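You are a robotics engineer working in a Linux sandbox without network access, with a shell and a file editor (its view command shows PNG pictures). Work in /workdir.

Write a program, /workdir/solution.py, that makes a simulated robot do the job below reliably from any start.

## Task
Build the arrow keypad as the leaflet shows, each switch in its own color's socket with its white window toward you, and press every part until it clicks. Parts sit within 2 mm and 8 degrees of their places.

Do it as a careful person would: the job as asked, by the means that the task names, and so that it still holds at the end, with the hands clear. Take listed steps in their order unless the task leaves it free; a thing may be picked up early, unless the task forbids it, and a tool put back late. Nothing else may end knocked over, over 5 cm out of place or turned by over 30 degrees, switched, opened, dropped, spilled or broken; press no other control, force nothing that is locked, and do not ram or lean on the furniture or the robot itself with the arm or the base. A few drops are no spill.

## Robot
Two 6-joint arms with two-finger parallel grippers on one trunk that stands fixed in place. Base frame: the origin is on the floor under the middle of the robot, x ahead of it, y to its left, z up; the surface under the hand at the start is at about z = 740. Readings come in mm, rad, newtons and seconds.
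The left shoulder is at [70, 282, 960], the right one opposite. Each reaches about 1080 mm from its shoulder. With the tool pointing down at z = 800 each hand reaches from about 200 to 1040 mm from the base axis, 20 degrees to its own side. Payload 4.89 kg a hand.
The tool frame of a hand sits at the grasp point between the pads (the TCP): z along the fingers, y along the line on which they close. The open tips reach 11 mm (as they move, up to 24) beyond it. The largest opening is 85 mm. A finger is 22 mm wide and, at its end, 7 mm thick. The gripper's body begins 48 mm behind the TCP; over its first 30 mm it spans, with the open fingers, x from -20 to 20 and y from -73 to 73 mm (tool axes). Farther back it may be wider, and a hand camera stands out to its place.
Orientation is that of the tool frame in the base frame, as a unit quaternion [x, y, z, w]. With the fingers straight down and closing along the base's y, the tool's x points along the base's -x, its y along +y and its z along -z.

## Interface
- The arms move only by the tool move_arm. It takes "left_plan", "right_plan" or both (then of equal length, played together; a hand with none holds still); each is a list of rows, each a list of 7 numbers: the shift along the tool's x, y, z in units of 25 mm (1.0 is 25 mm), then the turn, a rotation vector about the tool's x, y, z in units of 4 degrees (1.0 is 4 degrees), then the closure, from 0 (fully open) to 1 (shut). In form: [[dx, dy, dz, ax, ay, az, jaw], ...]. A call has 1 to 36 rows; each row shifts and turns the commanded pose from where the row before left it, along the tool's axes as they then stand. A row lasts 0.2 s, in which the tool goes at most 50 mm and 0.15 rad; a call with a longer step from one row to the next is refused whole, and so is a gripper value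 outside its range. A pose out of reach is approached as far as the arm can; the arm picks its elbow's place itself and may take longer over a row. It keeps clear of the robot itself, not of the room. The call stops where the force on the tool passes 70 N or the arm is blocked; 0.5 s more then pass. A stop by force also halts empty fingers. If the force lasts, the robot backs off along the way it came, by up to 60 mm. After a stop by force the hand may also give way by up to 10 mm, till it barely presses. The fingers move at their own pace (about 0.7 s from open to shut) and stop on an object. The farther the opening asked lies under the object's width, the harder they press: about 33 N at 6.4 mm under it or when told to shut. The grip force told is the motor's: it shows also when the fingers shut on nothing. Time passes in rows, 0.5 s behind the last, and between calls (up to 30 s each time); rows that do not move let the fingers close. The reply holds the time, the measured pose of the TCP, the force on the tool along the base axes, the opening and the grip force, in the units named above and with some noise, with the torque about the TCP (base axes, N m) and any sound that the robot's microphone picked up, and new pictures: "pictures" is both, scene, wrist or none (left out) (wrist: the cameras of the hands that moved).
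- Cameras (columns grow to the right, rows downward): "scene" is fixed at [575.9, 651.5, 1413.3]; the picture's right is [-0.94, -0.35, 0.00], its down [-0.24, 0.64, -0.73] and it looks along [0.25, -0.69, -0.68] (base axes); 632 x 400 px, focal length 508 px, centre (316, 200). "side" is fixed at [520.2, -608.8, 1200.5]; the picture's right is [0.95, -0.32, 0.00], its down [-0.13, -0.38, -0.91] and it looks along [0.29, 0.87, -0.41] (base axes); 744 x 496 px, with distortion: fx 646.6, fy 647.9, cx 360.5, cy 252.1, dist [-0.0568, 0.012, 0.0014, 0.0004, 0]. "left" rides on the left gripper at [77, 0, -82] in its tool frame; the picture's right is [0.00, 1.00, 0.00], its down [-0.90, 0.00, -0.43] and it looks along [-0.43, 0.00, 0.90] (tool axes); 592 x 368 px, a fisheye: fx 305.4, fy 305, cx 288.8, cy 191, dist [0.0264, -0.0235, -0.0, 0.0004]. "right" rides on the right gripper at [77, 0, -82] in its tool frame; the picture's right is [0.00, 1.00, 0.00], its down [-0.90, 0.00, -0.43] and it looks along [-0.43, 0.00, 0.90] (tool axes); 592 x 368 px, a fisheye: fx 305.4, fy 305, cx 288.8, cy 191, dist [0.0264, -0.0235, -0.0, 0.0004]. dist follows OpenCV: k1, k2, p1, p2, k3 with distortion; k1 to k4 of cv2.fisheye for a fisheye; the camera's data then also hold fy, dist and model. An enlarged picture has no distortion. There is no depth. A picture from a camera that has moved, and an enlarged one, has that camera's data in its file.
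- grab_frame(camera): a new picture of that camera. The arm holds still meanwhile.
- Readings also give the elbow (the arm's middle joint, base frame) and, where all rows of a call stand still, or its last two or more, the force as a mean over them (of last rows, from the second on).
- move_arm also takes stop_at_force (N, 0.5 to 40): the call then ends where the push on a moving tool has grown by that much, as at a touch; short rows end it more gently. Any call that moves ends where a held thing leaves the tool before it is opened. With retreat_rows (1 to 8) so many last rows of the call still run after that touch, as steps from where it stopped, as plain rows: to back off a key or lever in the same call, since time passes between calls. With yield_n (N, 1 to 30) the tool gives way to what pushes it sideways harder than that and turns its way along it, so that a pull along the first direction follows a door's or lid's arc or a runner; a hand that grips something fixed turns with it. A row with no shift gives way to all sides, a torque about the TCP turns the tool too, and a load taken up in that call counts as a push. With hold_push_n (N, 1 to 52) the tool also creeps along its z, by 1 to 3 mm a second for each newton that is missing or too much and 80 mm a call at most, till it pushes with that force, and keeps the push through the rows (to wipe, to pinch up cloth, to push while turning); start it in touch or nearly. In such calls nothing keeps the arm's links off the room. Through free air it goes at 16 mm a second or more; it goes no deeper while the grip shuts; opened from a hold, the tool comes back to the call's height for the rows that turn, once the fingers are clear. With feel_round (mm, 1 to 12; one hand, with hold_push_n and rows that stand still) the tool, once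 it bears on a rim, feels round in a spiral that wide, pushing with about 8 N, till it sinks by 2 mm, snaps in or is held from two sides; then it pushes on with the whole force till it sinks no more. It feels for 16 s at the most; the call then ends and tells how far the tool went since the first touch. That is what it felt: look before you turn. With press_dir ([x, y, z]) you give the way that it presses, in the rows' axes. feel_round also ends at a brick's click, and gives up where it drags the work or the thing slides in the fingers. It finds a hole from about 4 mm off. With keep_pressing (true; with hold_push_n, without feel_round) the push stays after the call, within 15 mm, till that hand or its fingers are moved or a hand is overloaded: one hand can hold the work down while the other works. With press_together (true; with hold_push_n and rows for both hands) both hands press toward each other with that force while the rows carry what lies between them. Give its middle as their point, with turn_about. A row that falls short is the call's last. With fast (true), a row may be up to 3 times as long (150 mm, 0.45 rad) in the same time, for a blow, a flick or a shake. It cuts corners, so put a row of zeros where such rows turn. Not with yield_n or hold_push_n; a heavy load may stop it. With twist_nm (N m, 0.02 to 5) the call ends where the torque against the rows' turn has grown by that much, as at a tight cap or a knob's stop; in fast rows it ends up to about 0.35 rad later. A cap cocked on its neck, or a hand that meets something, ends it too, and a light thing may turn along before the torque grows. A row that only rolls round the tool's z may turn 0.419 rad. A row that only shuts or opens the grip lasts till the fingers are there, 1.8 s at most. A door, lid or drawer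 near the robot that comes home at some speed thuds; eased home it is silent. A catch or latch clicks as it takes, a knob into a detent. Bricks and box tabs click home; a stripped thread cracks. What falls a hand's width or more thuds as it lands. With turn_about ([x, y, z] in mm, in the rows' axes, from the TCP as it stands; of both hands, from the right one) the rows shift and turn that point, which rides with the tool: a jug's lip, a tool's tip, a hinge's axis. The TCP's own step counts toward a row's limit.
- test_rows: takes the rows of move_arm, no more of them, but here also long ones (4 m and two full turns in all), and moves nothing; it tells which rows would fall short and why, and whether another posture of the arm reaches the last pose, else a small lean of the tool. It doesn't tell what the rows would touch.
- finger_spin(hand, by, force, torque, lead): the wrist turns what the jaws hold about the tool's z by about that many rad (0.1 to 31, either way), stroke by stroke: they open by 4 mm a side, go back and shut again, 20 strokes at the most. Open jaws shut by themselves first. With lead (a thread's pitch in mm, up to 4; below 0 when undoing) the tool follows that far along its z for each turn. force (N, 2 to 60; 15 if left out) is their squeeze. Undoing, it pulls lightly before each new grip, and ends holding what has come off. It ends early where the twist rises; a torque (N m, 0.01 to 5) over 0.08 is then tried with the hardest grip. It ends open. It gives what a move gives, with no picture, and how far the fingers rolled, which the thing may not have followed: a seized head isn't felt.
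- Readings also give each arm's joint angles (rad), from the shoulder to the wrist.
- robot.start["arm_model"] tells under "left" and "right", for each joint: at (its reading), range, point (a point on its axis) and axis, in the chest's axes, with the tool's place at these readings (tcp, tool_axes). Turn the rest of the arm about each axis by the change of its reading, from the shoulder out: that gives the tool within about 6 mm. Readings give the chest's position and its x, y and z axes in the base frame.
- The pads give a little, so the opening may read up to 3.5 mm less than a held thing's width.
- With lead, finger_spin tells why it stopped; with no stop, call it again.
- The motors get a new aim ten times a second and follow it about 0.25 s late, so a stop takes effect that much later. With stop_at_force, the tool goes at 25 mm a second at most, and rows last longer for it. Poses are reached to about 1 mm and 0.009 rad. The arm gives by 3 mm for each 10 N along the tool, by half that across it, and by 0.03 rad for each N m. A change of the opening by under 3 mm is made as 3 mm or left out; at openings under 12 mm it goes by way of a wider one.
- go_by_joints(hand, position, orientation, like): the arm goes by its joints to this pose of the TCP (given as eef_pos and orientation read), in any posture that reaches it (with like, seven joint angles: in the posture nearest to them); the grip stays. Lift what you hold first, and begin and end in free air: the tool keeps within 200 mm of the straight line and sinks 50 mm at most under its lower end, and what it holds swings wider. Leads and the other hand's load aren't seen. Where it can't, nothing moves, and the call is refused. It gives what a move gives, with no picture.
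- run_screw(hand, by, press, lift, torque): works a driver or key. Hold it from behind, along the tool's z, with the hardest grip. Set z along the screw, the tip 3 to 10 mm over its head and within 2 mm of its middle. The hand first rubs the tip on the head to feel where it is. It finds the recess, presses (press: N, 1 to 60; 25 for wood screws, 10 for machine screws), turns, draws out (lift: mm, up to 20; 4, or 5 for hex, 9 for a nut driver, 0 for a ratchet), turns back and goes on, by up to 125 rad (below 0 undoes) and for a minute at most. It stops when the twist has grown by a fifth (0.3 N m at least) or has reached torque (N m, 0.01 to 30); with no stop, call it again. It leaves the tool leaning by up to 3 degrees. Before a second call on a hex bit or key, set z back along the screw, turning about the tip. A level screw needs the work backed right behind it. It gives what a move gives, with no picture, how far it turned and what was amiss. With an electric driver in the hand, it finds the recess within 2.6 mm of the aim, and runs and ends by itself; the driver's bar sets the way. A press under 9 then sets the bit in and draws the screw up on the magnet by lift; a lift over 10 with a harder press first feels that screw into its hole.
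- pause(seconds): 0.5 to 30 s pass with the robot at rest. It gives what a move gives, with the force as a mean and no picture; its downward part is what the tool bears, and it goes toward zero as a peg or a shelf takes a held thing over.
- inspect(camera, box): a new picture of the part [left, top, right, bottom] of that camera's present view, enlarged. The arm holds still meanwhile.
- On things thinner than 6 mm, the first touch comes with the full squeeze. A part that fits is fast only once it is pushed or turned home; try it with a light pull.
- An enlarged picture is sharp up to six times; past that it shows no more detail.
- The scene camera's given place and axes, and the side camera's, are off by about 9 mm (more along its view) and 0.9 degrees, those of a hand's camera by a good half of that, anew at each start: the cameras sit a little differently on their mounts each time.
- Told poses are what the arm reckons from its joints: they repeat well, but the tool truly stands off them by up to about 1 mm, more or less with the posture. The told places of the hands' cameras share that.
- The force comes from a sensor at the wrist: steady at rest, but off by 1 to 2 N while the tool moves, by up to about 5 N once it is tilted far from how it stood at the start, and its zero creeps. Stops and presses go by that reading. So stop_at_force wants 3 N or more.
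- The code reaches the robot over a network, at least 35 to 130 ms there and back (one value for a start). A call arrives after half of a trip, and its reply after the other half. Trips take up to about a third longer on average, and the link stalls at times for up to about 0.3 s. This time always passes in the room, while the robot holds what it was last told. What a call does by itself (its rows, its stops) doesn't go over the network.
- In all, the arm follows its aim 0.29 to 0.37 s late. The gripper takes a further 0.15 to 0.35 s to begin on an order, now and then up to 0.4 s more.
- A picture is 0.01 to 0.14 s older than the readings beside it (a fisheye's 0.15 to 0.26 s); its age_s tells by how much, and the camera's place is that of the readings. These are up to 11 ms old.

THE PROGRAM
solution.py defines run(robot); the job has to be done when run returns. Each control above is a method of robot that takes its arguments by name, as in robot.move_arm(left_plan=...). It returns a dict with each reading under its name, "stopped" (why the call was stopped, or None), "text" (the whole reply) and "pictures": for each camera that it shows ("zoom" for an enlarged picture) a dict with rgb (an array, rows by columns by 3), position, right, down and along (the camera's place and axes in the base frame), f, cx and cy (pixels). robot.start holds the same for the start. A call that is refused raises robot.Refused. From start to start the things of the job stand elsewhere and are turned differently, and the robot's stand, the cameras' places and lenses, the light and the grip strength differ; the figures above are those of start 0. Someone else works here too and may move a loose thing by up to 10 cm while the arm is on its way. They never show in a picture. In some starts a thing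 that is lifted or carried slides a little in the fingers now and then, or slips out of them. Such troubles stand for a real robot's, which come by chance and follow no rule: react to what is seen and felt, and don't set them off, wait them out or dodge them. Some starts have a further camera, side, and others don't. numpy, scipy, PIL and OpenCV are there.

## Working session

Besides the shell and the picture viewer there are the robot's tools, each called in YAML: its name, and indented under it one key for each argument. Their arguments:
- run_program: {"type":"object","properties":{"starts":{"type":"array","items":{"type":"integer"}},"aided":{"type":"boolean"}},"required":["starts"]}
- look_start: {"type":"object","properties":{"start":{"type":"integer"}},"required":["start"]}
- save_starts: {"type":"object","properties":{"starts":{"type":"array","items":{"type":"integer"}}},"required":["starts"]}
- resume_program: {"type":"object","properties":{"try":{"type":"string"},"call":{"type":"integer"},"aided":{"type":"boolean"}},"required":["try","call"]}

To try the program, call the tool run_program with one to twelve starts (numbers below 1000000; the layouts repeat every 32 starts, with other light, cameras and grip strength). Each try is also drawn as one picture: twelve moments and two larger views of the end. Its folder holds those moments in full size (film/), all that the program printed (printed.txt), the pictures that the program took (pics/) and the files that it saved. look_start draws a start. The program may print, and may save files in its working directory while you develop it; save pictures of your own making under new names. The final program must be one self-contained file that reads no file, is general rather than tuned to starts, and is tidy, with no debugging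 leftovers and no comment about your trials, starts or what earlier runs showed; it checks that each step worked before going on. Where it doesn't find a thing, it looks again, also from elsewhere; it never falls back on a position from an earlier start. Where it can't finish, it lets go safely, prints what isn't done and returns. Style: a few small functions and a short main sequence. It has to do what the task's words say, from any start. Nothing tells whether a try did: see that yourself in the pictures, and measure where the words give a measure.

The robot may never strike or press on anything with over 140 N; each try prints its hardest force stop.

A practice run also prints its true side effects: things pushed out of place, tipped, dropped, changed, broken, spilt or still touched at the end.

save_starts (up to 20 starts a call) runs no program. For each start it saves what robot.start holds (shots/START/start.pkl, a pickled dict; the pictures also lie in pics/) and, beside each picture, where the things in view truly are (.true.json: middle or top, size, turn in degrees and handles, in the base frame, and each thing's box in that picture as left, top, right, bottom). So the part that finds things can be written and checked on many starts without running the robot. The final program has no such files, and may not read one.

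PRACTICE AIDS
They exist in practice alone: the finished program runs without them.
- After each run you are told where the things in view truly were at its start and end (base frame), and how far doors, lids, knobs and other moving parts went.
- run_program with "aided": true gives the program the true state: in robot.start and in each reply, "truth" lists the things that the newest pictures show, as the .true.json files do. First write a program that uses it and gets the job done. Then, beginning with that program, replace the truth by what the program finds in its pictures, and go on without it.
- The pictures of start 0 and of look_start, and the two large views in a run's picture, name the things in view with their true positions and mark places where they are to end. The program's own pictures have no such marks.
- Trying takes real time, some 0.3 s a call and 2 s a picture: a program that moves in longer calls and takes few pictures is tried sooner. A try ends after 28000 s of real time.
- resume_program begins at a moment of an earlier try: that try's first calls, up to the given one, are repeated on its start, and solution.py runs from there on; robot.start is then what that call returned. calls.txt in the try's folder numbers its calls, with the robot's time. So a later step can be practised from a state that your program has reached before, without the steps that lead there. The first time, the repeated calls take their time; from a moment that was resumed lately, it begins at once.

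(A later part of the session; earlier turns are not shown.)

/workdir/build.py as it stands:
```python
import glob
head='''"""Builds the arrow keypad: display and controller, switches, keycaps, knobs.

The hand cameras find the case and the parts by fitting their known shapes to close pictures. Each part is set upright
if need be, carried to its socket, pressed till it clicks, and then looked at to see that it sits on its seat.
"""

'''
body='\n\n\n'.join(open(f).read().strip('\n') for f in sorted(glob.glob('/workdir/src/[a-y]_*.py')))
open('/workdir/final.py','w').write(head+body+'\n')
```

```bash
cd /workdir; python3 build.py && wc -l final.py && sed -n 1,480p final.py
```

```text
1443 final.py
"""Builds the arrow keypad: display and controller, switches, keycaps, knobs.

The hand cameras find the case and the parts by fitting their known shapes to close pictures. Each part is set upright
if need be, carried to its socket, pressed till it clicks, and then looked at to see that it sits on its seat.
"""

import itertools
import re

import cv2
import numpy as np
from scipy.spatial import ConvexHull
from scipy.spatial.transform import Rotation

X, Y, Z = np.eye(3)
TABLE, MAT = 740.0, 750.0


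# ---------------------------------------------------------------- poses (4 x 4, mm)

def shift(x=0.0, y=0.0, z=0.0):
    T = np.eye(4)
    T[:3, 3] = x, y, z
    return T


def turn(axis, degrees):
    T = np.eye(4)
    T[:3, :3] = cv2.Rodrigues(np.radians(degrees) * np.asarray(axis, float))[0]
    return T


def inv(T):
    return np.linalg.inv(T)


def apply(T, points):
    return np.asarray(points, float) @ T[:3, :3].T + T[:3, 3]


def rotated(T):
    """The turn of a pose without its shift."""
    return shift(*-T[:3, 3]) @ T


def unit(v):
    return v / (np.linalg.norm(v, axis=-1, keepdims=True) + 1e-12)


def nudge(T, step):
    """T shifted by step[:3] and turned about its own origin by step[3:] (rad), in base axes."""
    out = shift(*(T[:3, 3] + step[:3]))
    out[:3, :3] = cv2.Rodrigues(step[3:])[0] @ T[:3, :3]
    return out


def gap(A, B):
    """The step that nudges A onto B."""
    return np.r_[B[:3, 3] - A[:3, 3], Rotation.from_matrix(B[:3, :3] @ A[:3, :3].T).as_rotvec()]


def apart(A, B):
    """Distance (mm) and angle (degrees) between two poses."""
    step = gap(A, B)
    return np.linalg.norm(step[:3]), np.degrees(np.linalg.norm(step[3:]))


def angle(a, b):
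    return np.degrees(np.arccos(np.clip(unit(a) @ unit(b), -1, 1)))


def tilt_of(T):
    return angle(T[:3, 2], Z)


def yaw_of(T):
    return np.degrees(np.arctan2(T[1, 0] - T[0, 1], T[0, 0] + T[1, 1]))


# ---------------------------------------------------------------- shapes

def box(x0, x1, y0, y1, z0, z1):
    return np.array(list(itertools.product((x0, x1), (y0, y1), (z0, z1))), float)


def squares(*levels, bevel=0.0):
    """A stack of (half width, height) squares, with cut corners."""
    return np.array([(sx * (w - a), sy * (w - b), z) for w, z in levels for a, b in ((bevel, 0), (0, bevel))
                     for sx in (-1, 1) for sy in (-1, 1)], float)


def discs(*levels, at=(0, 0), sides=24):
    """A stack of (radius, height) circles."""
    angles = np.arange(sides) * 2 * np.pi / sides
    return np.array([(at[0] + r * np.cos(a), at[1] + r * np.sin(a), z) for r, z in levels for a in angles])


class Model:
    """A rigid thing made of convex pieces, each given as (colour, corners)."""

    def __init__(self, pieces, spacing=0.7):
        self.pieces = pieces
        self.colours = np.array([colour for colour, _ in pieces] + ["none"])
        self.corners = np.vstack([corners for _, corners in pieces])
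        self.centre = (self.corners.min(0) + self.corners.max(0)) / 2
        self.radius = np.linalg.norm(self.corners - self.centre, axis=1).max()
        planes, edges = [], []
        for index, (_, corners) in enumerate(pieces):
            hull = ConvexHull(corners)
            normals = hull.equations[:, :3]
            planes.append(np.unique(hull.equations.round(5) + 0.0, axis=0))
            for face, k in itertools.product(range(len(normals)), range(3)):
                other = hull.neighbors[face, k]
                if other > face and normals[face] @ normals[other] < 0.9999:
                    a, b = corners[np.delete(hull.simplices[face], k)]
                    count = int(round(np.linalg.norm(b - a) / spacing))
                    edges += [np.r_[a + (b - a) * (i + 0.5) / count, unit(b - a), normals[face], normals[other], index]
                              for i in range(count)]
        self.planes = np.vstack(planes).astype(np.float32)
        self.first_plane = np.cumsum([0] + [len(p) for p in planes[:-1]])
        self.edges = np.array(edges).reshape(-1, 13)

    def distance(self, T, points):
        """Roughly how far each point lies outside the thing (below 0: inside)."""
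        heights = self.planes[:, :3] @ apply(inv(T), points).T + self.planes[:, 3:]
        return np.maximum.reduceat(heights, self.first_plane).min(0)

    def cast(self, T, eye, targets):
        """For each ray from eye through a target: the piece met first (-1 for none) and its distance."""
        back = inv(T)
        eye = apply(back, eye)
        rays = unit(apply(back, targets) - eye)
        near = np.sum((self.centre - eye) ** 2) - (rays @ (self.centre - eye)) ** 2 < self.radius ** 2
        slope = self.planes[:, :3] @ rays[near].T.astype(np.float32) + 1e-9
        reach = -(self.planes[:, :3] @ eye.astype(np.float32) + self.planes[:, 3])[:, None] / slope
        enter = np.maximum.reduceat(np.where(slope < 0, reach, 0), self.first_plane)
        leave = np.minimum.reduceat(np.where(slope > 0, reach, np.inf), self.first_plane)
        enter[enter >= leave] = np.inf
        piece, distance = np.full(len(rays), -1), np.full(len(rays), np.inf)
        piece[near], distance[near] = enter.argmin(0), enter.min(0)
        return np.where(np.isfinite(distance), piece, -1), distance

    def outline(self, T, eye):
        """Points on the visible colour borders and creases, with outward normals and the colours on both sides."""
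        ray = self.edges[:, :3] - apply(inv(T), eye)
        first, second = (ray * self.edges[:, 6:9]).sum(1), (ray * self.edges[:, 9:12]).sum(1)
        crease = (first < 0) & (second < 0) & ((self.edges[:, 6:9] * self.edges[:, 9:12]).sum(1) < 0.5)
        use = (first * second < 0) | crease
        edges, crease = self.edges[use], crease[use]
        normal = unit(np.cross(edges[:, 3:6], ray[use]))
        normal *= np.where((normal * (edges[:, 6:9] + edges[:, 9:12])).sum(1) < 0, -1, 1)[:, None]
        points, normal = apply(T, edges[:, :3]), normal @ T[:3, :3].T
        inner, outer = self.cast(T, eye, np.vstack([points - 0.15 * normal, points + 0.35 * normal]))[0].reshape(2, -1)
        keep = (inner == edges[:, 12]) & np.where(crease, outer == inner, self.colours[inner] != self.colours[outer])
        keep &= self.colours[inner] != "rough"
        return points[keep], normal[keep], self.colours[inner[keep]], self.colours[outer[keep]]


# ---------------------------------------------------------------- the kit (X right, Y back, Z up, as on the leaflet)

SOCKETS = {"blue": (12, -30), "red": (12, -8), "yellow": (-10, -30), "green": (34, -30)}
ARROWS = {"blue": 180, "red": 0, "yellow": 90, "green": -90}
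SHAFTS = (64, 28), (64, -12)
DISPLAY_AT, CONTROLLER_AT = (-2, 31), (-60, 0)
STRIPS = [box(x - 2.2, x + 2.2, y - half, y + half, 0, 8.5)
          for x, y, half in ((-68.89, 0, 26.8), (-51.11, 0, 26.8), (-21, 31, 10.25), (17, 31, 7.7))]
CASE_HEIGHT, BARE_PLATE = 20, (-26, -5, 0)


def case_pieces():
    pieces = [("white", box(-84, 84, -50, 50, -0.1, 0)), ("rough", box(-86, 86, -52, 52, -CASE_HEIGHT, -0.1))]
    for colour, place in SOCKETS.items():
        pieces += [(colour, squares((10.4, 0), (10.4, 0.02)) + (*place, 0)),
                   ("white", squares((8, 0), (8, 0.04)) + (*place, 0)),
                   ("rough", squares((7, 0), (7, 0.06)) + (*place, 0))]
    pieces += [("black", strip) for strip in STRIPS]
    pieces += [("black", discs((2.5, 0), (2.5, 0.5), at=at, sides=12)) for at in itertools.product((-79, 79), (-45, 45))]
    return pieces + [("rough", discs((3, 0), (3, 13), at=at, sides=8)) for at in SHAFTS]


def switch_pieces(colour):
    return [(colour, squares((7.8, 0), (7.8, 2.5), (5.92, 6.7))),
            (colour, box(-2, 2, -0.6, 0.6, 6, 10.3)), (colour, box(-0.6, 0.6, -2, 2, 6, 10.3)),
            ("white", box(-3.05, 3.05, -7.25, -4.55, 2.5, 6.85)),
            ("black", squares((6.97, 0), (6.97, -3.1), (5.7, -5))),
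            ("rough", discs((2, -4), (2, -7.3), (1.2, -8.3), sides=8))]


def keycap_pieces(colour):
    head = np.array([(x, y, z) for x, y in ((-4.5, 0), (4.5, 0), (0, 5.25)) for z in (11.99, 12.15)])
    arrow = [apply(turn(Z, ARROWS[colour]), corners) for corners in (head, box(-1.33, 1.33, -5, 0, 11.99, 12.15))]
    return ([(colour, squares((8.95, 0), (8.95, 4), (6.67, 12), bevel=0.9))]
            + [("black" if colour == "yellow" else "white", corners) for corners in arrow])


def knob_pieces():
    return [("black", discs((9.6, 0.05), (10, 0.6), (10, 15.2), (9.6, 15.8))), ("bore", discs((3.1, 0), (3.1, 1), sides=12))]


def display_pieces():
    return [("blue", box(-22, 22, -13, 13, 0, 1.5)), ("blue", box(-16.45, 16.45, -7.45, 11.45, 1, 3.9)),
            ("black", box(-16.5, 16.5, -7.5, 11.5, 3.85, 3.95)), ("orange", box(-7, 7, -13.1, -7.5, 1.5, 2.8)),
            ("rough", box(-20.3, -17.8, -8.9, 8.9, -2.5, 0)), ("rough", box(17.8, 20.3, -6.4, 6.4, -2.5, 0)),
            ("rough", box(-19.4, -18.7, -8, 8, -8.4, 0)), ("rough", box(18.7, 19.4, -5.4, 5.4, -8.4, 0))]


def controller_pieces():
    return [("purple", box(-10.5, 10.5, -25.6, 25.6, 0, 1.5)), ("black", box(-3.6, 3.6, -7.6, -0.4, 1, 2.6)),
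            ("silver", box(-4.35, 4.35, 19.5, 26.5, 1, 4.4))] + [
        ("rough", box(x - half, x + half, -24.1 - half, 24.1 + half, -depth, 0))
        for x in (-8.89, 8.89) for half, depth in ((1.27, 2.5), (0.35, 8.4))]


# ---------------------------------------------------------------- pictures

LOOKS_LIKE = {"black": "rough bore blue green purple red", "yellow": "orange", "red": "orange", "blue": "purple"}


def colour_masks(rgb):
    """A soft 0..1 picture for each colour of the kit."""
    smooth = cv2.GaussianBlur(rgb, (0, 0), 0.8) + 8
    r, b = np.log(smooth[..., 0] / smooth[..., 1]), np.log(smooth[..., 2] / smooth[..., 1])
    dark = np.log(np.interp(r, (-0.3, -0.12, 0.2, 0.4), (42, 84, 84, 68)) / smooth.max(2)).astype(np.float32)

    def all_of(*margins):
        return np.clip(0.5 + 4 * np.minimum.reduce(margins), 0, 1)

    return {"red": all_of(r - 0.62, b + 0.5 + 0.3 * (r - 1)),
            "yellow": all_of(-0.8 - b, 0.5 - r, r + 0.1),
            "orange": all_of(r - 0.35, 0.85 - r, -0.65 - b),
            "green": all_of(-0.2 - r, -0.36 - b),
            "blue": all_of(b - 0.17, 0.12 - r),
            "purple": all_of(b - 0.15, r - 0.12),
            "teal": all_of(-0.18 - r, b + 0.3, 0.15 - b),
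            "white": all_of(-0.5 * dark - 0.05, r + 0.12, 0.24 - r, b + 0.25, 0.12 - b),
            "black": all_of(0.5 * dark, 0.55 - r, b + 0.58, 0.25 - b, 0.75 + r + b)}


class View:
    """A picture with its camera's corrected pose and the things known to block it."""

    def __init__(self, picture, tool, mount, blockers=()):
        self.lens, self.tool, self.camera = picture, tool, tool @ CAMERA @ mount
        self.rgb = picture["rgb"].astype(np.float32)
        self.masks = colour_masks(self.rgb)
        self.tones = np.log(cv2.GaussianBlur(self.rgb, (0, 0), 0.8) + 25)
        self.blockers = list(blockers)

    @property
    def eye(self):
        return self.camera[:3, 3]

    def read(self, image, points):
        """The image's values where the points (rows x columns x 3) show."""
        uv = project(self.lens, self.camera, points).astype(np.float32)
        return cv2.remap(image, uv, None, cv2.INTER_LINEAR)

    def shows(self, points, but=None):
        """Which points lie inside the picture and unblocked."""
        uv = project(self.lens, self.camera, points)
        seen = ((uv > 4) & (uv < np.array(self.rgb.shape[1::-1]) - 5)).all(-1)
        distance = np.linalg.norm(points - self.eye, axis=-1)
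        for model, T in self.blockers:
            if model is not but:
                seen[seen] = model.cast(T, self.eye, points[seen])[1] > distance[seen]
        return seen

    def explained(self, points, colours, things, within):
        """Which points show within some mm of a piece of the known things that has one of the colours."""
        colours = {*colours, *(alias for colour in colours for alias in LOOKS_LIKE.get(colour, "").split())}
        around = (points + within * np.array([0 * X, X, -X, Y, -Y])[:, None]).reshape(-1, 3)
        hit = np.zeros(len(around), bool)
        for model, T in things:
            hit |= np.isin(model.colours, list(colours))[model.cast(T, self.eye, around)[0]]
        return hit.reshape(5, -1).any(0)

    def screen(self, centre, radius, count):
        """A square grid of points around centre that faces the camera."""
        across = unit(np.cross(self.camera[:3, 1], centre - self.eye))
        down = unit(np.cross(centre - self.eye, across))
        steps = np.linspace(-radius, radius, count)
        return centre + steps[:, None, None] * down + steps[None, :, None] * across


def told_camera(picture):
    T = shift(*picture["position"])
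    T[:3, :3] = Rotation.from_matrix(np.column_stack([picture[k] for k in ("right", "down", "along")])).as_matrix()
    return T


def project(lens, camera, points):
    local = apply(inv(camera), points)
    if lens.get("model") == "fisheye":
        radius = np.hypot(local[..., 0], local[..., 1]) + 1e-9
        angle = np.arctan2(radius, local[..., 2])
        scale = angle * np.polyval([*lens["dist"][::-1], 1], angle ** 2) / radius
    else:
        scale = 1 / np.maximum(local[..., 2], 1)
    return local[..., :2] * scale[..., None] * (lens["f"], lens.get("fy", lens["f"])) + (lens["cx"], lens["cy"])


# ---------------------------------------------------------------- fitting models to pictures

def falls(profiles):
    """By how much each profile falls at each of its inner samples."""
    total = np.cumsum(profiles, axis=1)
    return (2 * total[:, 5:-5] - total[:, :-10] - total[:, 10:]) / 5


def trace(view, model, T, span):
    """Seeks the model's edges within span mm: points, normals, offsets found (mm), weights, which are borders."""
    points, normals, inner, outer = model.outline(T, view.eye)
    keep = view.shows(points - 0.3 * normals, model) & view.shows(points + 0.4 * normals, model)
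    points, normals, inner, outer = points[keep], normals[keep], inner[keep], outer[keep]
    if not len(points):
        return points, normals, np.zeros(0), np.zeros(0), np.zeros(0, bool)
    pixel = np.linalg.norm(points - view.eye, axis=1) / view.lens["f"]
    steps = np.maximum(span, 6 * pixel)[:, None] * np.linspace(-1.25, 1.25, 41)
    lines = points[:, None] + steps[..., None] * normals[:, None]
    border, profile = inner != outer, np.zeros(steps.shape)
    for sign, side in ((-1, outer), (1, inner)):
        for colour in set(side[border]) & set(view.masks):
            use = border & (side == colour)
            profile[use] += sign * view.read(view.masks[colour], lines[use])
    contrast = np.linalg.norm(falls(view.read(view.tones, lines)), axis=2)
    strength = 0.5 * np.tanh(1.5 * falls(profile)) + 0.7 * contrast / (contrast + 0.2)
    best = (strength * np.exp(-0.5 * np.linspace(-0.9, 0.9, 31) ** 2)).argmax(1)
    rows = np.arange(len(points))
    offsets = (steps[rows, best + 5] + steps[rows, best + 6]) / 2
    for _ in range(2 if span < 1 else 0):
        steps = offsets[:, None] + pixel[:, None] * np.linspace(-4, 4, 17)
        colours = view.read(view.rgb, points[:, None] + steps[..., None] * normals[:, None])
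        colours -= colours[:, -2:].mean(1, keepdims=True)
        change = colours[:, :2].mean(1, keepdims=True)
        inside = np.clip((colours * change).sum(2) / ((change ** 2).sum(2) + 1e-6), 0, 1)
        offsets += (inside.sum(1) / 2 - 4.25) * pixel
    return points, normals, offsets, np.clip(2 * strength[rows, best] - 0.35, 0, 1), border


def refine(views, model, T, spans=(3, 2, 1.2, 0.7, 0.5), trust=(30, 60), calibrate=False):
    """Fits the model's pose to the views; returns it with the share of its borders that were found.

    trust: how far off T may be (mm, degrees). calibrate: the views' common camera mount is fitted as well.
    """
    start, shifts, found = T, np.zeros((len(views), 3)), 0.0
    mount = np.repeat([10, 0.03], 3) * (1 if calibrate else 1e-5)
    slack = np.full(shifts.size, 0.3 if len(views) > 1 else 1e-3)
    prior = np.r_[np.broadcast_to(trust[0], 3), np.radians(np.broadcast_to(trust[1], 3)), mount, slack] ** -2.0
    for span in spans:
        traced = []
        for i, view in enumerate(views):
            points, normals, *rest = trace(view, model, shift(*shifts[i]) @ T, span)
            row = np.zeros((len(points), len(prior)))
            row[:, :3] = row[:, 12 + 3 * i:15 + 3 * i] = normals
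            row[:, 3:6] = np.cross(points - T[:3, 3], normals)
            row[:, 6:9] = -normals @ view.camera[:3, :3]
            row[:, 9:12] = -np.cross(points - view.eye, normals) @ view.camera[:3, :3]
            traced.append((row, *rest))
        rows, offsets, weights, border = map(np.concatenate, zip(*traced))
        step, home = np.zeros(len(prior)), np.r_[gap(T, start), np.zeros(6), -shifts.ravel()]
        for scale in span * np.array([1, 0.5, 0.3, 0.2]):
            weight = weights / (1 + ((offsets - rows @ step) / scale) ** 2) ** 2 / (0.6 * span) ** 2
            step = np.linalg.solve(rows.T @ (rows * weight[:, None]) + np.diag(prior),
                                   rows.T @ (weight * offsets) + prior * home)
        T, shifts = nudge(T, step[:6]), shifts + step[12:].reshape(-1, 3)
        for view in views if calibrate else ():
            view.camera = view.camera @ nudge(np.eye(4), step[6:12])
        hits = np.minimum(2 * weights, 1) * (abs(offsets - rows @ step) < 0.2 + 0.15 * span)
        found = hits[border].sum() / max(border.sum(), 20)
    return T, found


def best_of(fits):
    return max(fits, key=lambda fit: fit[1])


class Patch:
    """The blob of given colours that a view shows nearest to a place, on a coarse grid of points."""

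    def __init__(self, view, colours, place, radius):
        self.view, self.colours = view, colours
        grid = view.screen(place, radius, 36)
        self.points = grid.reshape(-1, 3)
        self.seen = view.shows(self.points) & ~view.explained(self.points, colours, view.blockers, 0.5)
        self.mask = (sum(view.read(view.masks[colour], grid) for colour in colours).ravel() > 0.5) & self.seen
        self.dark = view.read(view.masks["black"], grid).ravel() > 0.5
        count, labels = cv2.connectedComponents(self.mask.reshape(36, 36).astype(np.uint8))
        nearness = np.exp(-2 * np.sum((self.points - place) ** 2, axis=1) / radius ** 2)
        self.blob = self.mask & (labels.ravel() == np.bincount(labels.ravel(), nearness * self.mask, count).argmax())

    def drawn(self, model, T, colours=None):
        return np.isin(model.colours, colours or self.colours)[model.cast(T, self.view.eye, self.points)[0]] & self.seen

    def overlap(self, model, T):
        drawn = self.drawn(model, T)
        blob = self.blob & ~(self.dark & self.drawn(model, T, ["rough"]))
        return (drawn & self.mask).sum() / max((drawn | blob).sum(), 1)


def crossing(patches, masks, near):
    """The point nearest to the rays through the middles of the masks."""
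    across, total = 0.002 * np.eye(3), 0.002 * near
    for patch, mask in zip(patches, masks):
        if mask.any():
            ray = unit(patch.points[mask].mean(0) - patch.view.eye)
            across, total = across + np.eye(3) - np.outer(ray, ray), total + patch.view.eye - ray * (ray @ patch.view.eye)
    return np.linalg.solve(across, total)


def attitudes(symmetry, upright):
    """Turns that cover all ways in which a thing can stand or lie, to within some 15 degrees."""
    leans = [np.eye(4)] if upright else [turn(Z, 137.5 * i) @ turn(Y, np.degrees(np.arccos(1 - (2 * i + 1) / 70)))
                                         for i in range(70)]
    return [lean @ turn(Z, spin) for lean in leans for spin in np.arange(0, symmetry, 10 if upright else 22.5)]


def bore_below(views, T, top):
    """From -1 to 1: whether the views show a knob's dark bore at its bottom and a plain face at its top."""
    votes = 0
    for view, (z, sign) in itertools.product(views, ((0, -1), (top, 1))):
        middle, ring = (apply(T, discs((radius, z))) for radius in (1.3, 6))
        if sign * unit(view.eye - ring[0]) @ T[:3, 2] > 0.15 and view.shows(ring).all():
            darker = np.log((view.read(view.rgb, ring[None]).mean() + 3) / (view.read(view.rgb, middle[None]).mean() + 3))
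            votes += sign * np.clip(4 * (0.45 - darker), -1, 1)
    return np.clip(votes, -1, 1)


def fit_part(views, part, place, upright):
    """The pose of a part that the views show near a place, and how well it fits them (0 to 1)."""
    model, reach = part.model, part.model.radius + 5
    for radius in (reach + 8, reach):
        patches = [Patch(view, part.colours, place, radius) for view in views]
        place = crossing(patches, [patch.blob for patch in patches], place)

    def overlap(T):
        return np.mean([patch.overlap(model, T) for patch in patches])

    def fitted(T, spans):
        T, found = refine(views, model, T, spans, (30, (0.05, 0.05, 60) if upright else 60))
        sunk = max(TABLE - 2 - apply(T, model.corners)[:, 2].min(), 0)
        flipped = part.round and 1 - bore_below(views, T, part.top)
        return T, (found + overlap(T)) / 2 - 0.05 * sunk - 0.03 * flipped

    if not any(patch.blob.any() for patch in patches):
        return shift(*place), 0.0
    guesses = [shift(*place) @ T @ shift(*-model.centre) for T in attitudes(part.symmetry, upright)]
    guesses = [shift(*place - crossing(patches, [p.drawn(model, T) for p in patches], place)) @ T for T in guesses]
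    guesses = sorted(guesses, key=overlap)[-2 if upright else -10:]
    if overlap(guesses[-1]) < 0.3:
        return shift(*place), 0.0
    fits = sorted((fitted(T, (reach / 7, 2, 1.2, 0.7)) for T in guesses), key=lambda fit: -fit[1])
    best = best_of(fitted(T @ twin, (1.5, 1, 0.7, 0.5)) for T, _ in fits[:3] for twin in part.twins)
    return best_of([best] + [fitted(best[0], (span, 3, 2, 1.2, 0.7, 0.5)) for span in (2, 5)])


def recognise(views, parts, place):
    """Which of the parts the views show near a place, its pose, and how well that fits them."""
    fits = []
    for upright, part in itertools.product((True, False), {tuple(p.model.colours): p for p in parts}.values()):
        T, score = fit_part(views, part, place, upright)
        fits.append(((part, T), score + 0.03 * upright))
        if fits[-1][1] > 0.88:
            break
    return best_of(fits)


# ---------------------------------------------------------------- the table seen from above

CELL, LEAST_CELLS = 2.0, 9
PLAN = np.stack(np.meshgrid(np.arange(280, 1100, CELL), np.arange(-600, 600, CELL), [0.0], indexing="ij"), -1)[:, :, 0]


def plan(views, height):
    """The colour masks of the views laid on the plane at a height, the nearer camera counting for more."""
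    points = PLAN + height * Z
    weights = [view.shows(points) * (np.linalg.norm(points - view.eye, axis=-1) / 400) ** -8 for view in views]
    return {colour: (sum(weight * view.read(view.masks[colour], points) for view, weight in zip(views, weights))
                     / (sum(weights) + 1e-6)).astype(np.float32) for colour in views[0].masks}
```

```bash
cd /workdir; sed -n 480,950p final.py
```

```text
def match(views, height, probes, yaws, blur, allowed=1.0):
    """The level pose at which the (colour, weight, x, y) probes find most of their colours."""
    if not views:
        return None, 0.0
    masks = {colour: cv2.GaussianBlur(mask, (0, 0), blur / CELL) for colour, mask in plan(views, height).items()}
    fits = []
    for yaw in yaws:
        score = 0
        for colour, weight, x, y in probes:
            rows, columns, _ = apply(turn(Z, yaw), (x, y, 0)) / CELL
            score += weight * cv2.warpAffine(masks[colour], np.array([[1, 0, -columns], [0, 1, -rows]]), PLAN.shape[1::-1])
        score = score * allowed / sum(max(probe[1], 0) for probe in probes)
        fits.append((shift(*PLAN.reshape(-1, 3)[score.argmax()] + height * Z) @ turn(Z, yaw), score.max()))
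    return best_of(fits)


def blobs(views, colours, allowed):
    """(colour, view, points) of each patch of the colours that is as large as a part."""
    for view in views:
        masks = plan([view], MAT + 3)
        for colour in colours:
            mask = ((masks[colour] > 0.5) & allowed).astype(np.uint8)
            mask = cv2.morphologyEx(mask, cv2.MORPH_OPEN, np.ones((5, 5) if colour == "black" else (2, 2)))
            count, labels, stats, _ = cv2.connectedComponentsWithStats(mask)
            for label in range(1, count):
                if stats[label, 4] >= LEAST_CELLS and stats[label, 2:4].max() * CELL < 90:
                    yield colour, view, PLAN[labels == label] + (MAT + 3) * Z


# ---------------------------------------------------------------- the arms

DOWN = turn(Y, 180)
CAMERA_LEAN = 25.47
CAMERA = shift(77, 0, -82) @ turn(Y, -CAMERA_LEAN) @ turn(Z, 90)
UPPER_ARM, FOREARM, SIDE_STEP, WRIST_LINK, TOOL_LENGTH = 425, 392, 134, 100, 242
PAD = [(side * (6.5 + 4.5 * np.cos(a)), 4.5 * np.sin(a) - 4.5) for side in (-1, 1) for a in np.radians([0, 30, 60, 90])]
FINGER = Model([("rough", np.array([(x, y, z) for x, z in PAD + [(-11, -37.5), (11, -37.5)] for y in (0, 7)])),
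                ("rough", np.vstack([box(-7.1, 7.1, 5, 11, -40, -6.7), box(-7.1, 7.1, 5, 13.4, -40, -9.2)])),
                ("rough", box(-14, 14, 3, 30, -80, -36))], spacing=2.5)
FINGER_BALLS = np.array([(*point, 0.8) for point in FINGER.edges[:, :3] if point[2] > -26] + [(0, 15, -42, 21)])
BODY_BALLS = np.array([(0, 20, -68, 28), (0, -20, -68, 28), (0, 0, -105, 45), (0, 0, -140, 47), (-40, 0, -100, 31),
                       (82, 0, -102, 26), (52, 0, -112, 25), (0, 0, -190, 52), (0, 0, -TOOL_LENGTH, 68)])


def tip_of(opening):
    """How far the fingertips reach beyond the TCP."""
    return 24.2 - (opening - 9) ** 2 / 430


def gripper_balls(opening):
    """Centres (tool frame) and radii of balls that enclose the fingers and the gripper, with a margin."""
    knuckle = [(0, 44 + opening / 12, -68, 26), (0, 32 + opening / 6, -46, 25)]
    finger = np.vstack([FINGER_BALLS + (0, opening / 2, tip_of(opening), 0), knuckle])
    balls = np.vstack([finger, finger * (1, -1, 1, 1), BODY_BALLS])
    return balls[:, :3], balls[:, 3]


class Hand:
    """One arm: its reach, its moves and its camera. load is the part that it holds, held that part's pose in it."""

    def __init__(self, robot, side):
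        self.robot, self.side, self.reply = robot, side, robot.start
        self.shoulder = np.add(robot.start["chest position"], robot.start["arm_model"][side]["point"][0])
        self.aim, self.jaw, self.mount = self.pose, 0.0, np.eye(4)
        self.clicks = 0
        self.load = self.held = None

    @property
    def pose(self):
        T = shift(*self.reply[self.side + "_eef_pos"])
        T[:3, :3] = Rotation.from_quat(self.reply[self.side + "_orientation"]).as_matrix()
        return T

    @property
    def opening(self):
        return self.reply[self.side + "_width"]

    @property
    def force(self):
        return np.array(self.reply[self.side + "_wrist_force"])

    def wrist(self, place, direction):
        """For a TCP place and tool direction: the wrist's frame at zero roll, and the arm plane's normal."""
        centre = place - TOOL_LENGTH * direction
        out = centre - self.shoulder
        side_step = SIDE_STEP * np.sign(self.shoulder[1])
        heading = np.arctan2(out[1], out[0]) + np.arcsin(np.clip(side_step / np.hypot(*out[:2]), -1, 1))
        normal = np.array([-np.sin(heading), np.cos(heading), 0])
        back = unit(np.cross(normal, direction))
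        T = shift(*centre)
        T[:3, :3] = np.column_stack([back, np.cross(direction, back), direction])
        return T, normal

    def roll(self, T):
        """The last joint's angle in degrees."""
        return yaw_of(inv(self.wrist(T[:3, 3], T[:3, 2])[0]) @ T)

    def stretch(self, T):
        """The arm's length in use as a share of the whole; over 1 where a joint would near its end."""
        wrist, normal = self.wrist(T[:3, 3], T[:3, 2])
        if abs(yaw_of(inv(wrist) @ T)) > 169 or abs(normal @ T[:3, 2]) > 0.86:
            return 2.0
        out = apply(wrist, WRIST_LINK * X) - self.shoulder
        length = np.linalg.norm(out - normal * (out @ normal))
        return length / (UPPER_ARM + FOREARM - 8) if length > 200 else 2.0

    def balls(self, T, opening):
        """Centres and radii of balls that enclose the gripper and the wrist at a tool pose."""
        centres, radii = gripper_balls(opening)
        wrist, normal = self.wrist(T[:3, 3], T[:3, 2])
        joint = apply(wrist, WRIST_LINK * X) + np.outer((-90, 0, 90), normal)
        return np.vstack([apply(T, centres), joint]), np.r_[radii, 70, 70, 70]

    def path(self, start, goal, step=45.0):
        """Poses, one a row, along a straight line, rolling the way that the last joint allows."""
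        rolls = self.roll(start), self.roll(goal)
        turning = abs(rolls[1] - rolls[0]) + angle(start[:3, 2], goal[:3, 2])
        count = int(max(apart(start, goal)[0] / step, turning / 7)) + 1
        while True:
            poses = []
            for s in np.linspace(0, 1, count + 1):
                between = (1 - s) * start + s * goal
                wrist = self.wrist(between[:3, 3], unit(between[:3, 2]))[0]
                poses.append(wrist @ shift(z=TOOL_LENGTH) @ turn(Z, (1 - s) * rolls[0] + s * rolls[1]))
            if max(apart(a, b)[1] for a, b in zip(poses, poses[1:])) < 8.3:
                return poses[1:]
            count += 1

    def play(self, poses, pressing=False, **options):
        """Runs the poses as rows. Returns whether all of them ran. pressing: the hand may be held back by a contact."""
        for first in range(0, len(poses), 36):
            chunk = [self.aim] + poses[first:first + 36]
            steps = [gap(np.eye(4), inv(a) @ b) for a, b in zip(chunk, chunk[1:])]
            rows = [[*(s[:3] / 25).tolist(), *(np.degrees(s[3:]) / 4).tolist(), self.jaw] for s in steps]
            self.reply = self.robot.move_arm(**{self.side + "_plan": rows}, **options)
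            self.clicks += len(re.findall(r"heard:.*(?:snap|click)", self.reply["text"]))
            miss = apart(self.pose, chunk[-1])[0]
            if self.reply["stopped"] or miss > 20:
                self.aim = self.pose
                return False
            self.aim = nudge(chunk[-1], (not pressing) * np.clip(miss / 1.2, 0.3, 1) * gap(chunk[-1], self.pose))
        return True

    def move(self, *goals, step=45.0, **options):
        poses = [self.aim]
        for goal in goals:
            poses += self.path(poses[-1], goal, step)
        return self.play(poses[1:] + poses[-1:] * 3, **options)

    def push(self, force, wiggle=0.0):
        """Presses along the tool's z with a force, while circling with a radius of wiggle mm."""
        circle = [self.aim @ shift(wiggle * np.cos(a), wiggle * np.sin(a)) for a in np.linspace(0, 4 * np.pi, 10)]
        self.play(circle + [self.aim] * 3, hold_push_n=force)
        self.aim = self.pose

    def grip(self, opening):
        """Moves the fingers alone, and waits for them."""
        self.open_to(opening)
        self.play([self.aim] * 4)

    def open_to(self, opening):
        """Sets the opening that the next rows ask for, unless the hand holds a load."""
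        if not self.load:
            self.jaw = float(np.clip(1 - opening / 85.2, 0, 1))

    def picture(self, point=None, radius=0):
        """The camera's whole picture, or an enlarged one of radius mm around point."""
        if point is None:
            picture = self.robot.grab_frame(camera=self.side)["pictures"][self.side]
        else:
            lens, camera = self.robot.start["pictures"][self.side], self.pose @ CAMERA @ self.mount
            size = np.array(lens["rgb"].shape[1::-1])
            half = np.clip(lens["f"] * radius / np.linalg.norm(point - camera[:3, 3]), 50, size[1] / 2)
            middle = np.clip(project(lens, camera, np.asarray(point, float)), half, size - half)
            box = np.r_[middle - half, middle + half].round().astype(int).tolist()
            picture = self.robot.inspect(camera=self.side, box=box)["pictures"]["zoom"]
        tool = told_camera(picture) @ inv(CAMERA)
        tool[:3, 3] = self.pose[:3, 3]
        finger = shift(0, self.opening / 2, tip_of(self.opening))
        blockers = [(FINGER, tool @ turn(Z, a) @ finger) for a in (0, 180)]
        return View(picture, tool, self.mount, blockers + ([(self.load.model, tool @ self.held)] if self.load else []))


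# ---------------------------------------------------------------- the parts and how to hold them

class Part:
    """A thing of the kit.

    faces: (direction in degrees, width, length) of each pair of faces to grip, which span the heights in band;
    tips: the height of the fingertips in a straight grip; rests: tilts at which it may be set down, best first;
    seat: its place on the case; heights: how far above that it meets its socket, how far the hand guides it, and
    where it is safely in; top: the height of the face to press on.
    """

    def __init__(self, name, colours, model, symmetry, faces, band, tips, rests=(), seat=(0, 0, 0),
                 heights=(0, 0, 0), top=0, middle=(0, 0)):
        self.name, self.colours, self.model, self.symmetry = name, colours.split(), model, symmetry
        self.faces, self.band, self.tips, self.middle, self.rests = faces, band, tips, middle, rests
        self.seat, (self.entry, self.guided, self.inside), self.top = shift(*seat), heights, top
        self.round = symmetry == 1
        flips = [np.eye(4)] + [shift(z=sum(band)) @ turn(X, 180)] * (symmetry != 90)
        self.twins = [flip @ turn(Z, spin) for flip in flips for spin in range(0, 360, 360 if self.round else symmetry)]
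        self.needs = self.pose = None
        self.done, self.unseen, self.tried = False, False, []

    @property
    def centre(self):
        return apply(self.pose, self.model.centre)

    def take(self, part):
        """Makes a mounted part a piece of this one."""
        T = inv(self.pose) @ part.pose
        self.model = Model(self.model.pieces + [(colour, apply(T, corners)) for colour, corners in part.model.pieces], 1.5)
        part.done = True

    def straight_grips(self, pitch=0):
        """Tool poses in the part's frame, the fingers along its axis but for a pitch, each with the width to close on."""
        return [(shift(*self.middle, self.tips + abs(pitch) / 8) @ turn(Z, direction + side) @ turn(Y, pitch)
                 @ shift(z=tip_of(width)) @ DOWN, width) for direction, width, _ in self.faces for side in (-90, 90)]

    def slanted_grips(self, cants):
        """Grips from all round the closing line, with that line canted against the faces by each of the cants (degrees).

        Each comes with its width and with how well it covers the faces (0 to 1).
        """
        for (direction, width, length), side, pitch, cant in itertools.product(self.faces, (-90, 90), range(-180, 180, 6), cants):
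            base = shift(*self.middle, np.mean(self.band)) @ turn(Z, direction + side) @ DOWN @ turn(Y, pitch) @ turn(X, cant)
            if (self.pose @ base)[2, 2] > -0.4:
                continue
            face = [(x, 0, z) for x in np.linspace(-length / 2, length / 2, 13) for z in np.linspace(*self.band, 5)]
            x, _, z = apply(turn(Y, -pitch), face - np.mean(self.band) * Z).T
            z = z + width / 2 * np.sin(np.radians(abs(cant)))
            for across, deep in itertools.product((0, -3, 3, -6, 6, -9, 9, -13, 13), (-5, -3, -1, 1, 2.5, 4, 6)):
                inside = np.hypot(np.maximum(abs(x - across) - 6.5, 0), np.maximum(z - deep + 4.5, 0)) < 4
                cover = min(inside.mean() * max(length / 15, 1), 1)
                if cover > 0.25:
                    yield base @ shift(across, 0, deep - tip_of(width)), width, cover - 0.005 * abs(across)


def make_case():
    return Part("case", "white", Model(case_pieces(), 1.5), 360, [(0, 43.4, 15)], (2, 8.5), 1.8, middle=DISPLAY_AT)


def make_parts():
    """The parts in the leaflet's order."""
    modules = [Part("display", "blue black orange", Model(display_pieces()), 180, [(90, 26, 44), (0, 44, 26)], (0, 1.5), -1.8,
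                    (0, 15, 30, 60, 79), (*DISPLAY_AT, 10.8), (5.9, 4.5, 1.2), 3.95),
               Part("controller", "purple black", Model(controller_pieces()), 180, [(0, 21, 51), (90, 51.6, 21)], (0, 1.5),
                    -1.5, (0, 15, 30, 79), (*CONTROLLER_AT, 10.8), (5.9, 4.5, 1.2), 2.6)]
    switches = [Part(f"{colour} switch", colour, Model(switch_pieces(colour)), 90, [(0, 15.6, 15), (90, 15.6, 15)], (0, 2.5),
                     -1.2, (0, 75), (*place, 0), (8.3, 0.3, 3), 10.3) for colour, place in SOCKETS.items()]
    keycaps = [Part(f"{colour} keycap", colour, Model(keycap_pieces(colour)), 90, [(0, 18, 16), (90, 18, 16)], (0, 4), 1.3,
                    (0, 12, 24, 105), (*place, 7), (3.3, -1, 2.2), 12.1) for colour, place in SOCKETS.items()]
    knobs = [Part(f"{name} knob", "black", Model(knob_pieces()), 1, [(a, 20, 0) for a in range(0, 180, 30)], (2, 14), 4,
                  (0, 10, 90), (*place, 3), (10, 0.5, 4), 15.8) for name, place in zip(("back", "front"), SHAFTS)]
    for keycap, switch in zip(keycaps, switches):
        keycap.needs = switch
    return modules + switches + keycaps + knobs


# ---------------------------------------------------------------- the bench

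class Unfinished(Exception):
    """A step can't be done."""


def solid(*pieces):
    return Model([("rough", corners) for corners in pieces], spacing=1000)


MAT_MODEL = Model([("teal", box(-120, 120, -220, 220, -0.1, 0)), ("rough", box(-121, 121, -221, 221, -12, -0.1))], 6)
SWITCH_RACK = solid(box(-63, -34, 98, 215, -1, 6))
NEIGHBOURS = solid(box(-125, 135, -700, -228, -10, 1), box(-90, 90, -330, -234, 0, 66), box(-80, 50, -600, -330, 0, 100),
                   box(-150, 75, 405, 800, -10, 1), box(-108, 75, 321, 405, -10, 1),
                   discs((38, -10), (38, 1), at=(-105, 362), sides=12), box(103, 400, 222, 800, -10, 6), box(112, 400, 238, 800, 0, 56),
                   box(135, 400, 308, 800, 0, 152), box(185, 400, 330, 800, 0, 420))
LEAFLET = solid(np.vstack([box(0, 200, -900, 222, -1, 10), box(180, 200, -900, 222, -1, 270)]))
TABLE_FRONT, GIVE = -400, 1.5


class Bench:
    """What is known of the table, and the moves that keep clear of it."""

    def __init__(self, robot):
        self.hands = [Hand(robot, side) for side in ("left", "right")]
        self.case, self.parts = make_case(), make_parts()
        self.mat = self.leaflet = self.busy = self.squared = None

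    def fixtures(self):
        if self.mat is None:
            return []
        return [(MAT_MODEL, self.mat @ shift(z=-GIVE)), (SWITCH_RACK, self.mat), (NEIGHBOURS, self.mat),
                (LEAFLET, self.leaflet)]

    def loose(self, but=None):
        """The (model, pose) of the case and of the parts whose places are known."""
        return [(part.model, part.pose) for part in [self.case] + self.parts
                if part.pose is not None and not part.done and part is not but]

    def room(self, points, radii=0.0, but=None):
        """The least distance of the balls from all things."""
        radii = radii + np.zeros(len(points))
        least = (points[:, 2] - radii).min() - TABLE + GIVE
        for model, T in self.fixtures() + self.loose(but):
            near = np.linalg.norm(points - apply(T, model.centre), axis=1) - radii < model.radius + least
            if near.any():
                least = min(least, (model.distance(T, points[near]) - radii[near]).min())
        return least

    def fits(self, hand, poses, opening, but=None, margin=0.0):
        """Whether the hand reaches the poses without touching anything."""
        return (all(hand.stretch(T) < 1 for T in poses)
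                and all(self.room(*hand.balls(T, opening), but) > margin for T in poses))

    def free_spots(self, size, near, but):
        """Flat places in both hands' reach with room for a thing of this size (x, y), the best first."""
        points = PLAN[::3, ::3] + MAT * Z
        x, y, _ = np.moveaxis(apply(inv(self.mat), points), -1, 0)
        rim = np.maximum(abs(x) - 120, abs(y) - 220)
        clear = np.min([model.distance(T, points.reshape(-1, 3)).reshape(x.shape)
                        for model, T in self.fixtures()[1:] + self.loose(but)]
                       + [x - TABLE_FRONT, np.where(rim > 0, rim, np.inf)], axis=0)
        reach = np.max([np.linalg.norm(points - hand.shoulder, axis=-1) for hand in self.hands], axis=0)
        outline = np.ones(np.array(size, int) // 12 * 2 + 1)
        clear, flat = cv2.erode(clear, outline), cv2.erode(abs(rim), outline) > 8
        merit = (np.minimum(clear, 55) + 12 * (rim < 0) - 0.03 * np.linalg.norm(points - near, axis=-1)
                 - 0.3 * np.maximum(reach - 820, 0) - 0.3 * np.maximum(420 - points[..., 0], 0))
        merit[~flat | (clear < 8)] = -np.inf
        points[rim > 0, 2], spots = TABLE, []
        while len(spots) < 5 and np.isfinite(merit.max()):
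            spots.append(points.reshape(-1, 3)[merit.argmax()])
            merit[np.linalg.norm(points - spots[-1], axis=-1) < 50] = -np.inf
        return spots

    # moving about

    def nearest_hand(self, place):
        return min(self.hands, key=lambda hand: np.linalg.norm(hand.shoulder - place) - 60 * (hand is self.busy))

    def park(self, hand, aside=560):
        self.lift_over(hand, shift(380, aside * np.sign(hand.shoulder[1]), 1060) @ DOWN)

    def travel(self, hand, goal):
        """Takes the hand to a pose in free air, once the other is out of the way. Returns whether it got there."""
        if hand is not self.busy:
            self.park(self.hands[hand is self.hands[0]])
            self.busy = hand
        return self.lift_over(hand, goal)

    def lift_over(self, hand, goal):
        """Goes up, across and down, by the lowest way that is clear."""
        opening = max(hand.opening, 85.2 * (1 - hand.jaw))

        def room(T):
            load = self.room(apply(T @ hand.held, hand.load.model.edges[::8, :3])) if hand.load else np.inf
            return min(self.room(*hand.balls(T, opening)), load) if hand.stretch(T) < 1.02 else -100

        def raised(T, height, back):
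            return shift(-back, 0, max(height - T[2, 3], 0)) @ T

        enough, ways = min(room(hand.aim), room(goal), 12) - 1, []
        for height, back in itertools.product(MAT + np.array([80, 110, 150, 210, 290]), (0, 80)):
            stops = [hand.aim, raised(hand.aim, height, 0), raised(hand.aim, height, back), raised(goal, height, back),
                     raised(goal, height, 0), goal]
            poses = [T for a, b in zip(stops, stops[1:]) if max(apart(a, b)) > 0.01 for T in hand.path(a, b, 30)]
            ways.append((poses, min(map(room, poses), default=enough)))
            if ways[-1][1] >= enough:
                break
        poses, least = best_of(ways)
        return least > min(enough, 0) - 2 and hand.play(poses + [goal] * 3)

    # looking

    def view(self, hand, target, radius):
        view = hand.picture(target, radius)
        view.blockers += self.loose()
        return view

    def viewpoints(self, hand, target, lean, distance, but):
        """Tool poses from which the camera sees the target at about this lean, each with a cost."""
        for more, heading, further in itertools.product((0, 13, -13), range(0, 360, 30), (0, 50)):
            T = turn(Z, heading) @ turn(Y, CAMERA_LEAN - lean - more) @ DOWN
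            sight = (T @ CAMERA)[:3, 2]
            T = shift(*target - (distance + further) * sight - (T @ CAMERA)[:3, 3]) @ T
            if self.fits(hand, [T], 70, margin=12):
                hidden = self.room(target - np.outer(np.arange(10, 120, 5), sight), but=but) < 0
                yield T, 0.6 * abs(more) + 0.2 * further + 40 * hidden

    def look(self, hand, target, radius, leans=(35, 35), distance=165, but=None):
        """Enlarged views of the target from well separated directions, one for each lean from the vertical."""
        options, views = {lean: list(self.viewpoints(hand, target, lean, distance, but)) for lean in set(leans)}, []
        hand.open_to(70)
        for lean in leans:
            costs = [cost + 0.06 * abs(hand.roll(T) - hand.roll(hand.aim))
                     - 0.55 * min([90] + [apart(T, view.tool)[1] for view in views]) for T, cost in options[lean]]
            if any(self.travel(hand, options[lean][index][0]) for index in np.argsort(costs)[:3]):
                views.append(self.view(hand, target, radius))
        return views

    def touch(self, hand, spot):
        """The height at which the closed fingertips meet something near a spot, or None."""
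        tools = [shift(*spot) @ turn(Z, heading) @ shift(z=tip_of(0)) @ DOWN for heading in range(0, 360, 45)]
        tools = [T for T in tools if self.fits(hand, [shift(z=4) @ T, shift(z=30) @ T], 0)]
        hand.open_to(0)
        if not tools or not self.travel(hand, shift(z=15) @ min(tools, key=lambda T: apart(T, hand.aim)[1])):
            return None
        missed = hand.move(shift(z=-8) @ hand.aim, step=8, stop_at_force=4) and hand.move(
            shift(z=-14) @ hand.aim, step=1, stop_at_force=4)
        height = hand.pose[2, 3] - tip_of(0)
        hand.move(shift(z=25) @ hand.aim)
        return None if missed else height

    def overlook(self, places, heading):
        """Whole pictures from high above the places, or from as near to them as the hands get."""
        views = []
        for place in sorted(places, key=lambda place: self.nearest_hand((*place[:2], MAT)) is not self.busy):
            hand = self.nearest_hand((*place[:2], MAT))
            poses = [shift(place[0] - back, place[1], 1030) @ turn(Z, heading) @ DOWN for back in range(0, 300, 30)]
            pose = next((T for T in poses if self.fits(hand, [T], 85, margin=30)), None)
            hand.open_to(85.2)
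            if pose is not None and self.travel(hand, pose):
                views.append(hand.picture())
                views[-1].blockers += self.fixtures()[2:]
        return views

    def survey(self, attempt):
        """Pictures of the whole work area; each further attempt looks from other places."""
        heading, aside = ((0, 0), (40, -90), (-40, 90))[attempt % 3]
        if self.mat is None:
            self.find_fixtures(self.overlook([(490, 150 + aside), (490, -190 + aside)], heading))
        if self.mat is None:
            return []
        places = [(x, y + aside, 0) for x in (-250, -30) for y in (190, -120)]
        return self.overlook(apply(self.mat, places), heading)

    def find_fixtures(self, views):
        """Finds the mat and the foot of the leaflet, if the views show them."""
        rim = [(side * 120, y, side, 0) for side in (-1, 1) for y in range(-200, 201, 50)]
        rim += [(x, side * 220, 0, side) for side in (-1, 1) for x in range(-100, 101, 25)]
        probes = [("teal", sign, x - 3 * sign * u, y - 3 * sign * v) for x, y, u, v in rim for sign in (1, -1)]
        mat, score = match(views, MAT, probes, range(-6, 7, 2), 3)
        if score > 0.2:
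            self.mat = refine(views, MAT_MODEL, mat, (8, 6, 4), ((10, 10, 0.01), (0.01, 0.01, 3)))[0]
            x, y, _ = np.moveaxis(apply(inv(self.mat), PLAN), -1, 0)
            probes = [("white", sign, 4 * sign, y) for y in range(-180, 181, 20) for sign in (1, -1)]
            for view in views:
                view.blockers = view.blockers[:2]
            self.leaflet = match(views, TABLE, probes, range(-8, 9), 2, (x > 124) & (x < 230) & (abs(y) < 3))[0]

    def work_area(self, wide=False):
        """The cells of the plan in which things of the kit may lie; wide: among the neighbouring things too."""
        points = PLAN.reshape(-1, 3) + MAT * Z
        clear = [model.distance(T, points) > 0 for model, T in self.fixtures()[2 + wide:]]
        return np.all(clear + [apply(inv(self.mat), points)[:, 0] > TABLE_FRONT], axis=0).reshape(PLAN.shape[:2])

    def spot_case(self, views):
        """The case's rough pose in survey pictures, or None."""
        probes = [("white", 1, x, y) for x, y in ((-78, -20), (-78, 20), (-60, 40), (-60, -40), (-37, 38), (-37, 10),
                                                  (-37, -15), (-37, -40), (-10, 0), (36, -5), (40, 40), (40, 15), (70, 8),
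                                                  (60, -38), (78, -25))]
        probes += [("white", -0.7, x, y) for x in (-70, -25, 25, 70) for y in (-60, 60)]
        probes += [("white", -0.7, x, y) for x in (-94, 94) for y in (-35, 0, 35)]
        probes += [("white", -1, x, y) for x, y in [*SOCKETS.values(), (-69, 0), (-51, 15), (-69, -15), (-21, 31)]]
        T, score = match(views, MAT + 17, probes, range(0, 360, 5), 3, self.work_area())
        return T if score > 0.25 else None

    def measure_case(self, hand, guess, calibrate=False):
        """Fits the case to close views, and with calibrate the camera's mount too. Returns whether that worked."""
        case, spans = self.case, (12, 9, 7, 5, 4, 3, 2, 1.2, 0.9, 0.9)
        case.pose = guess
```

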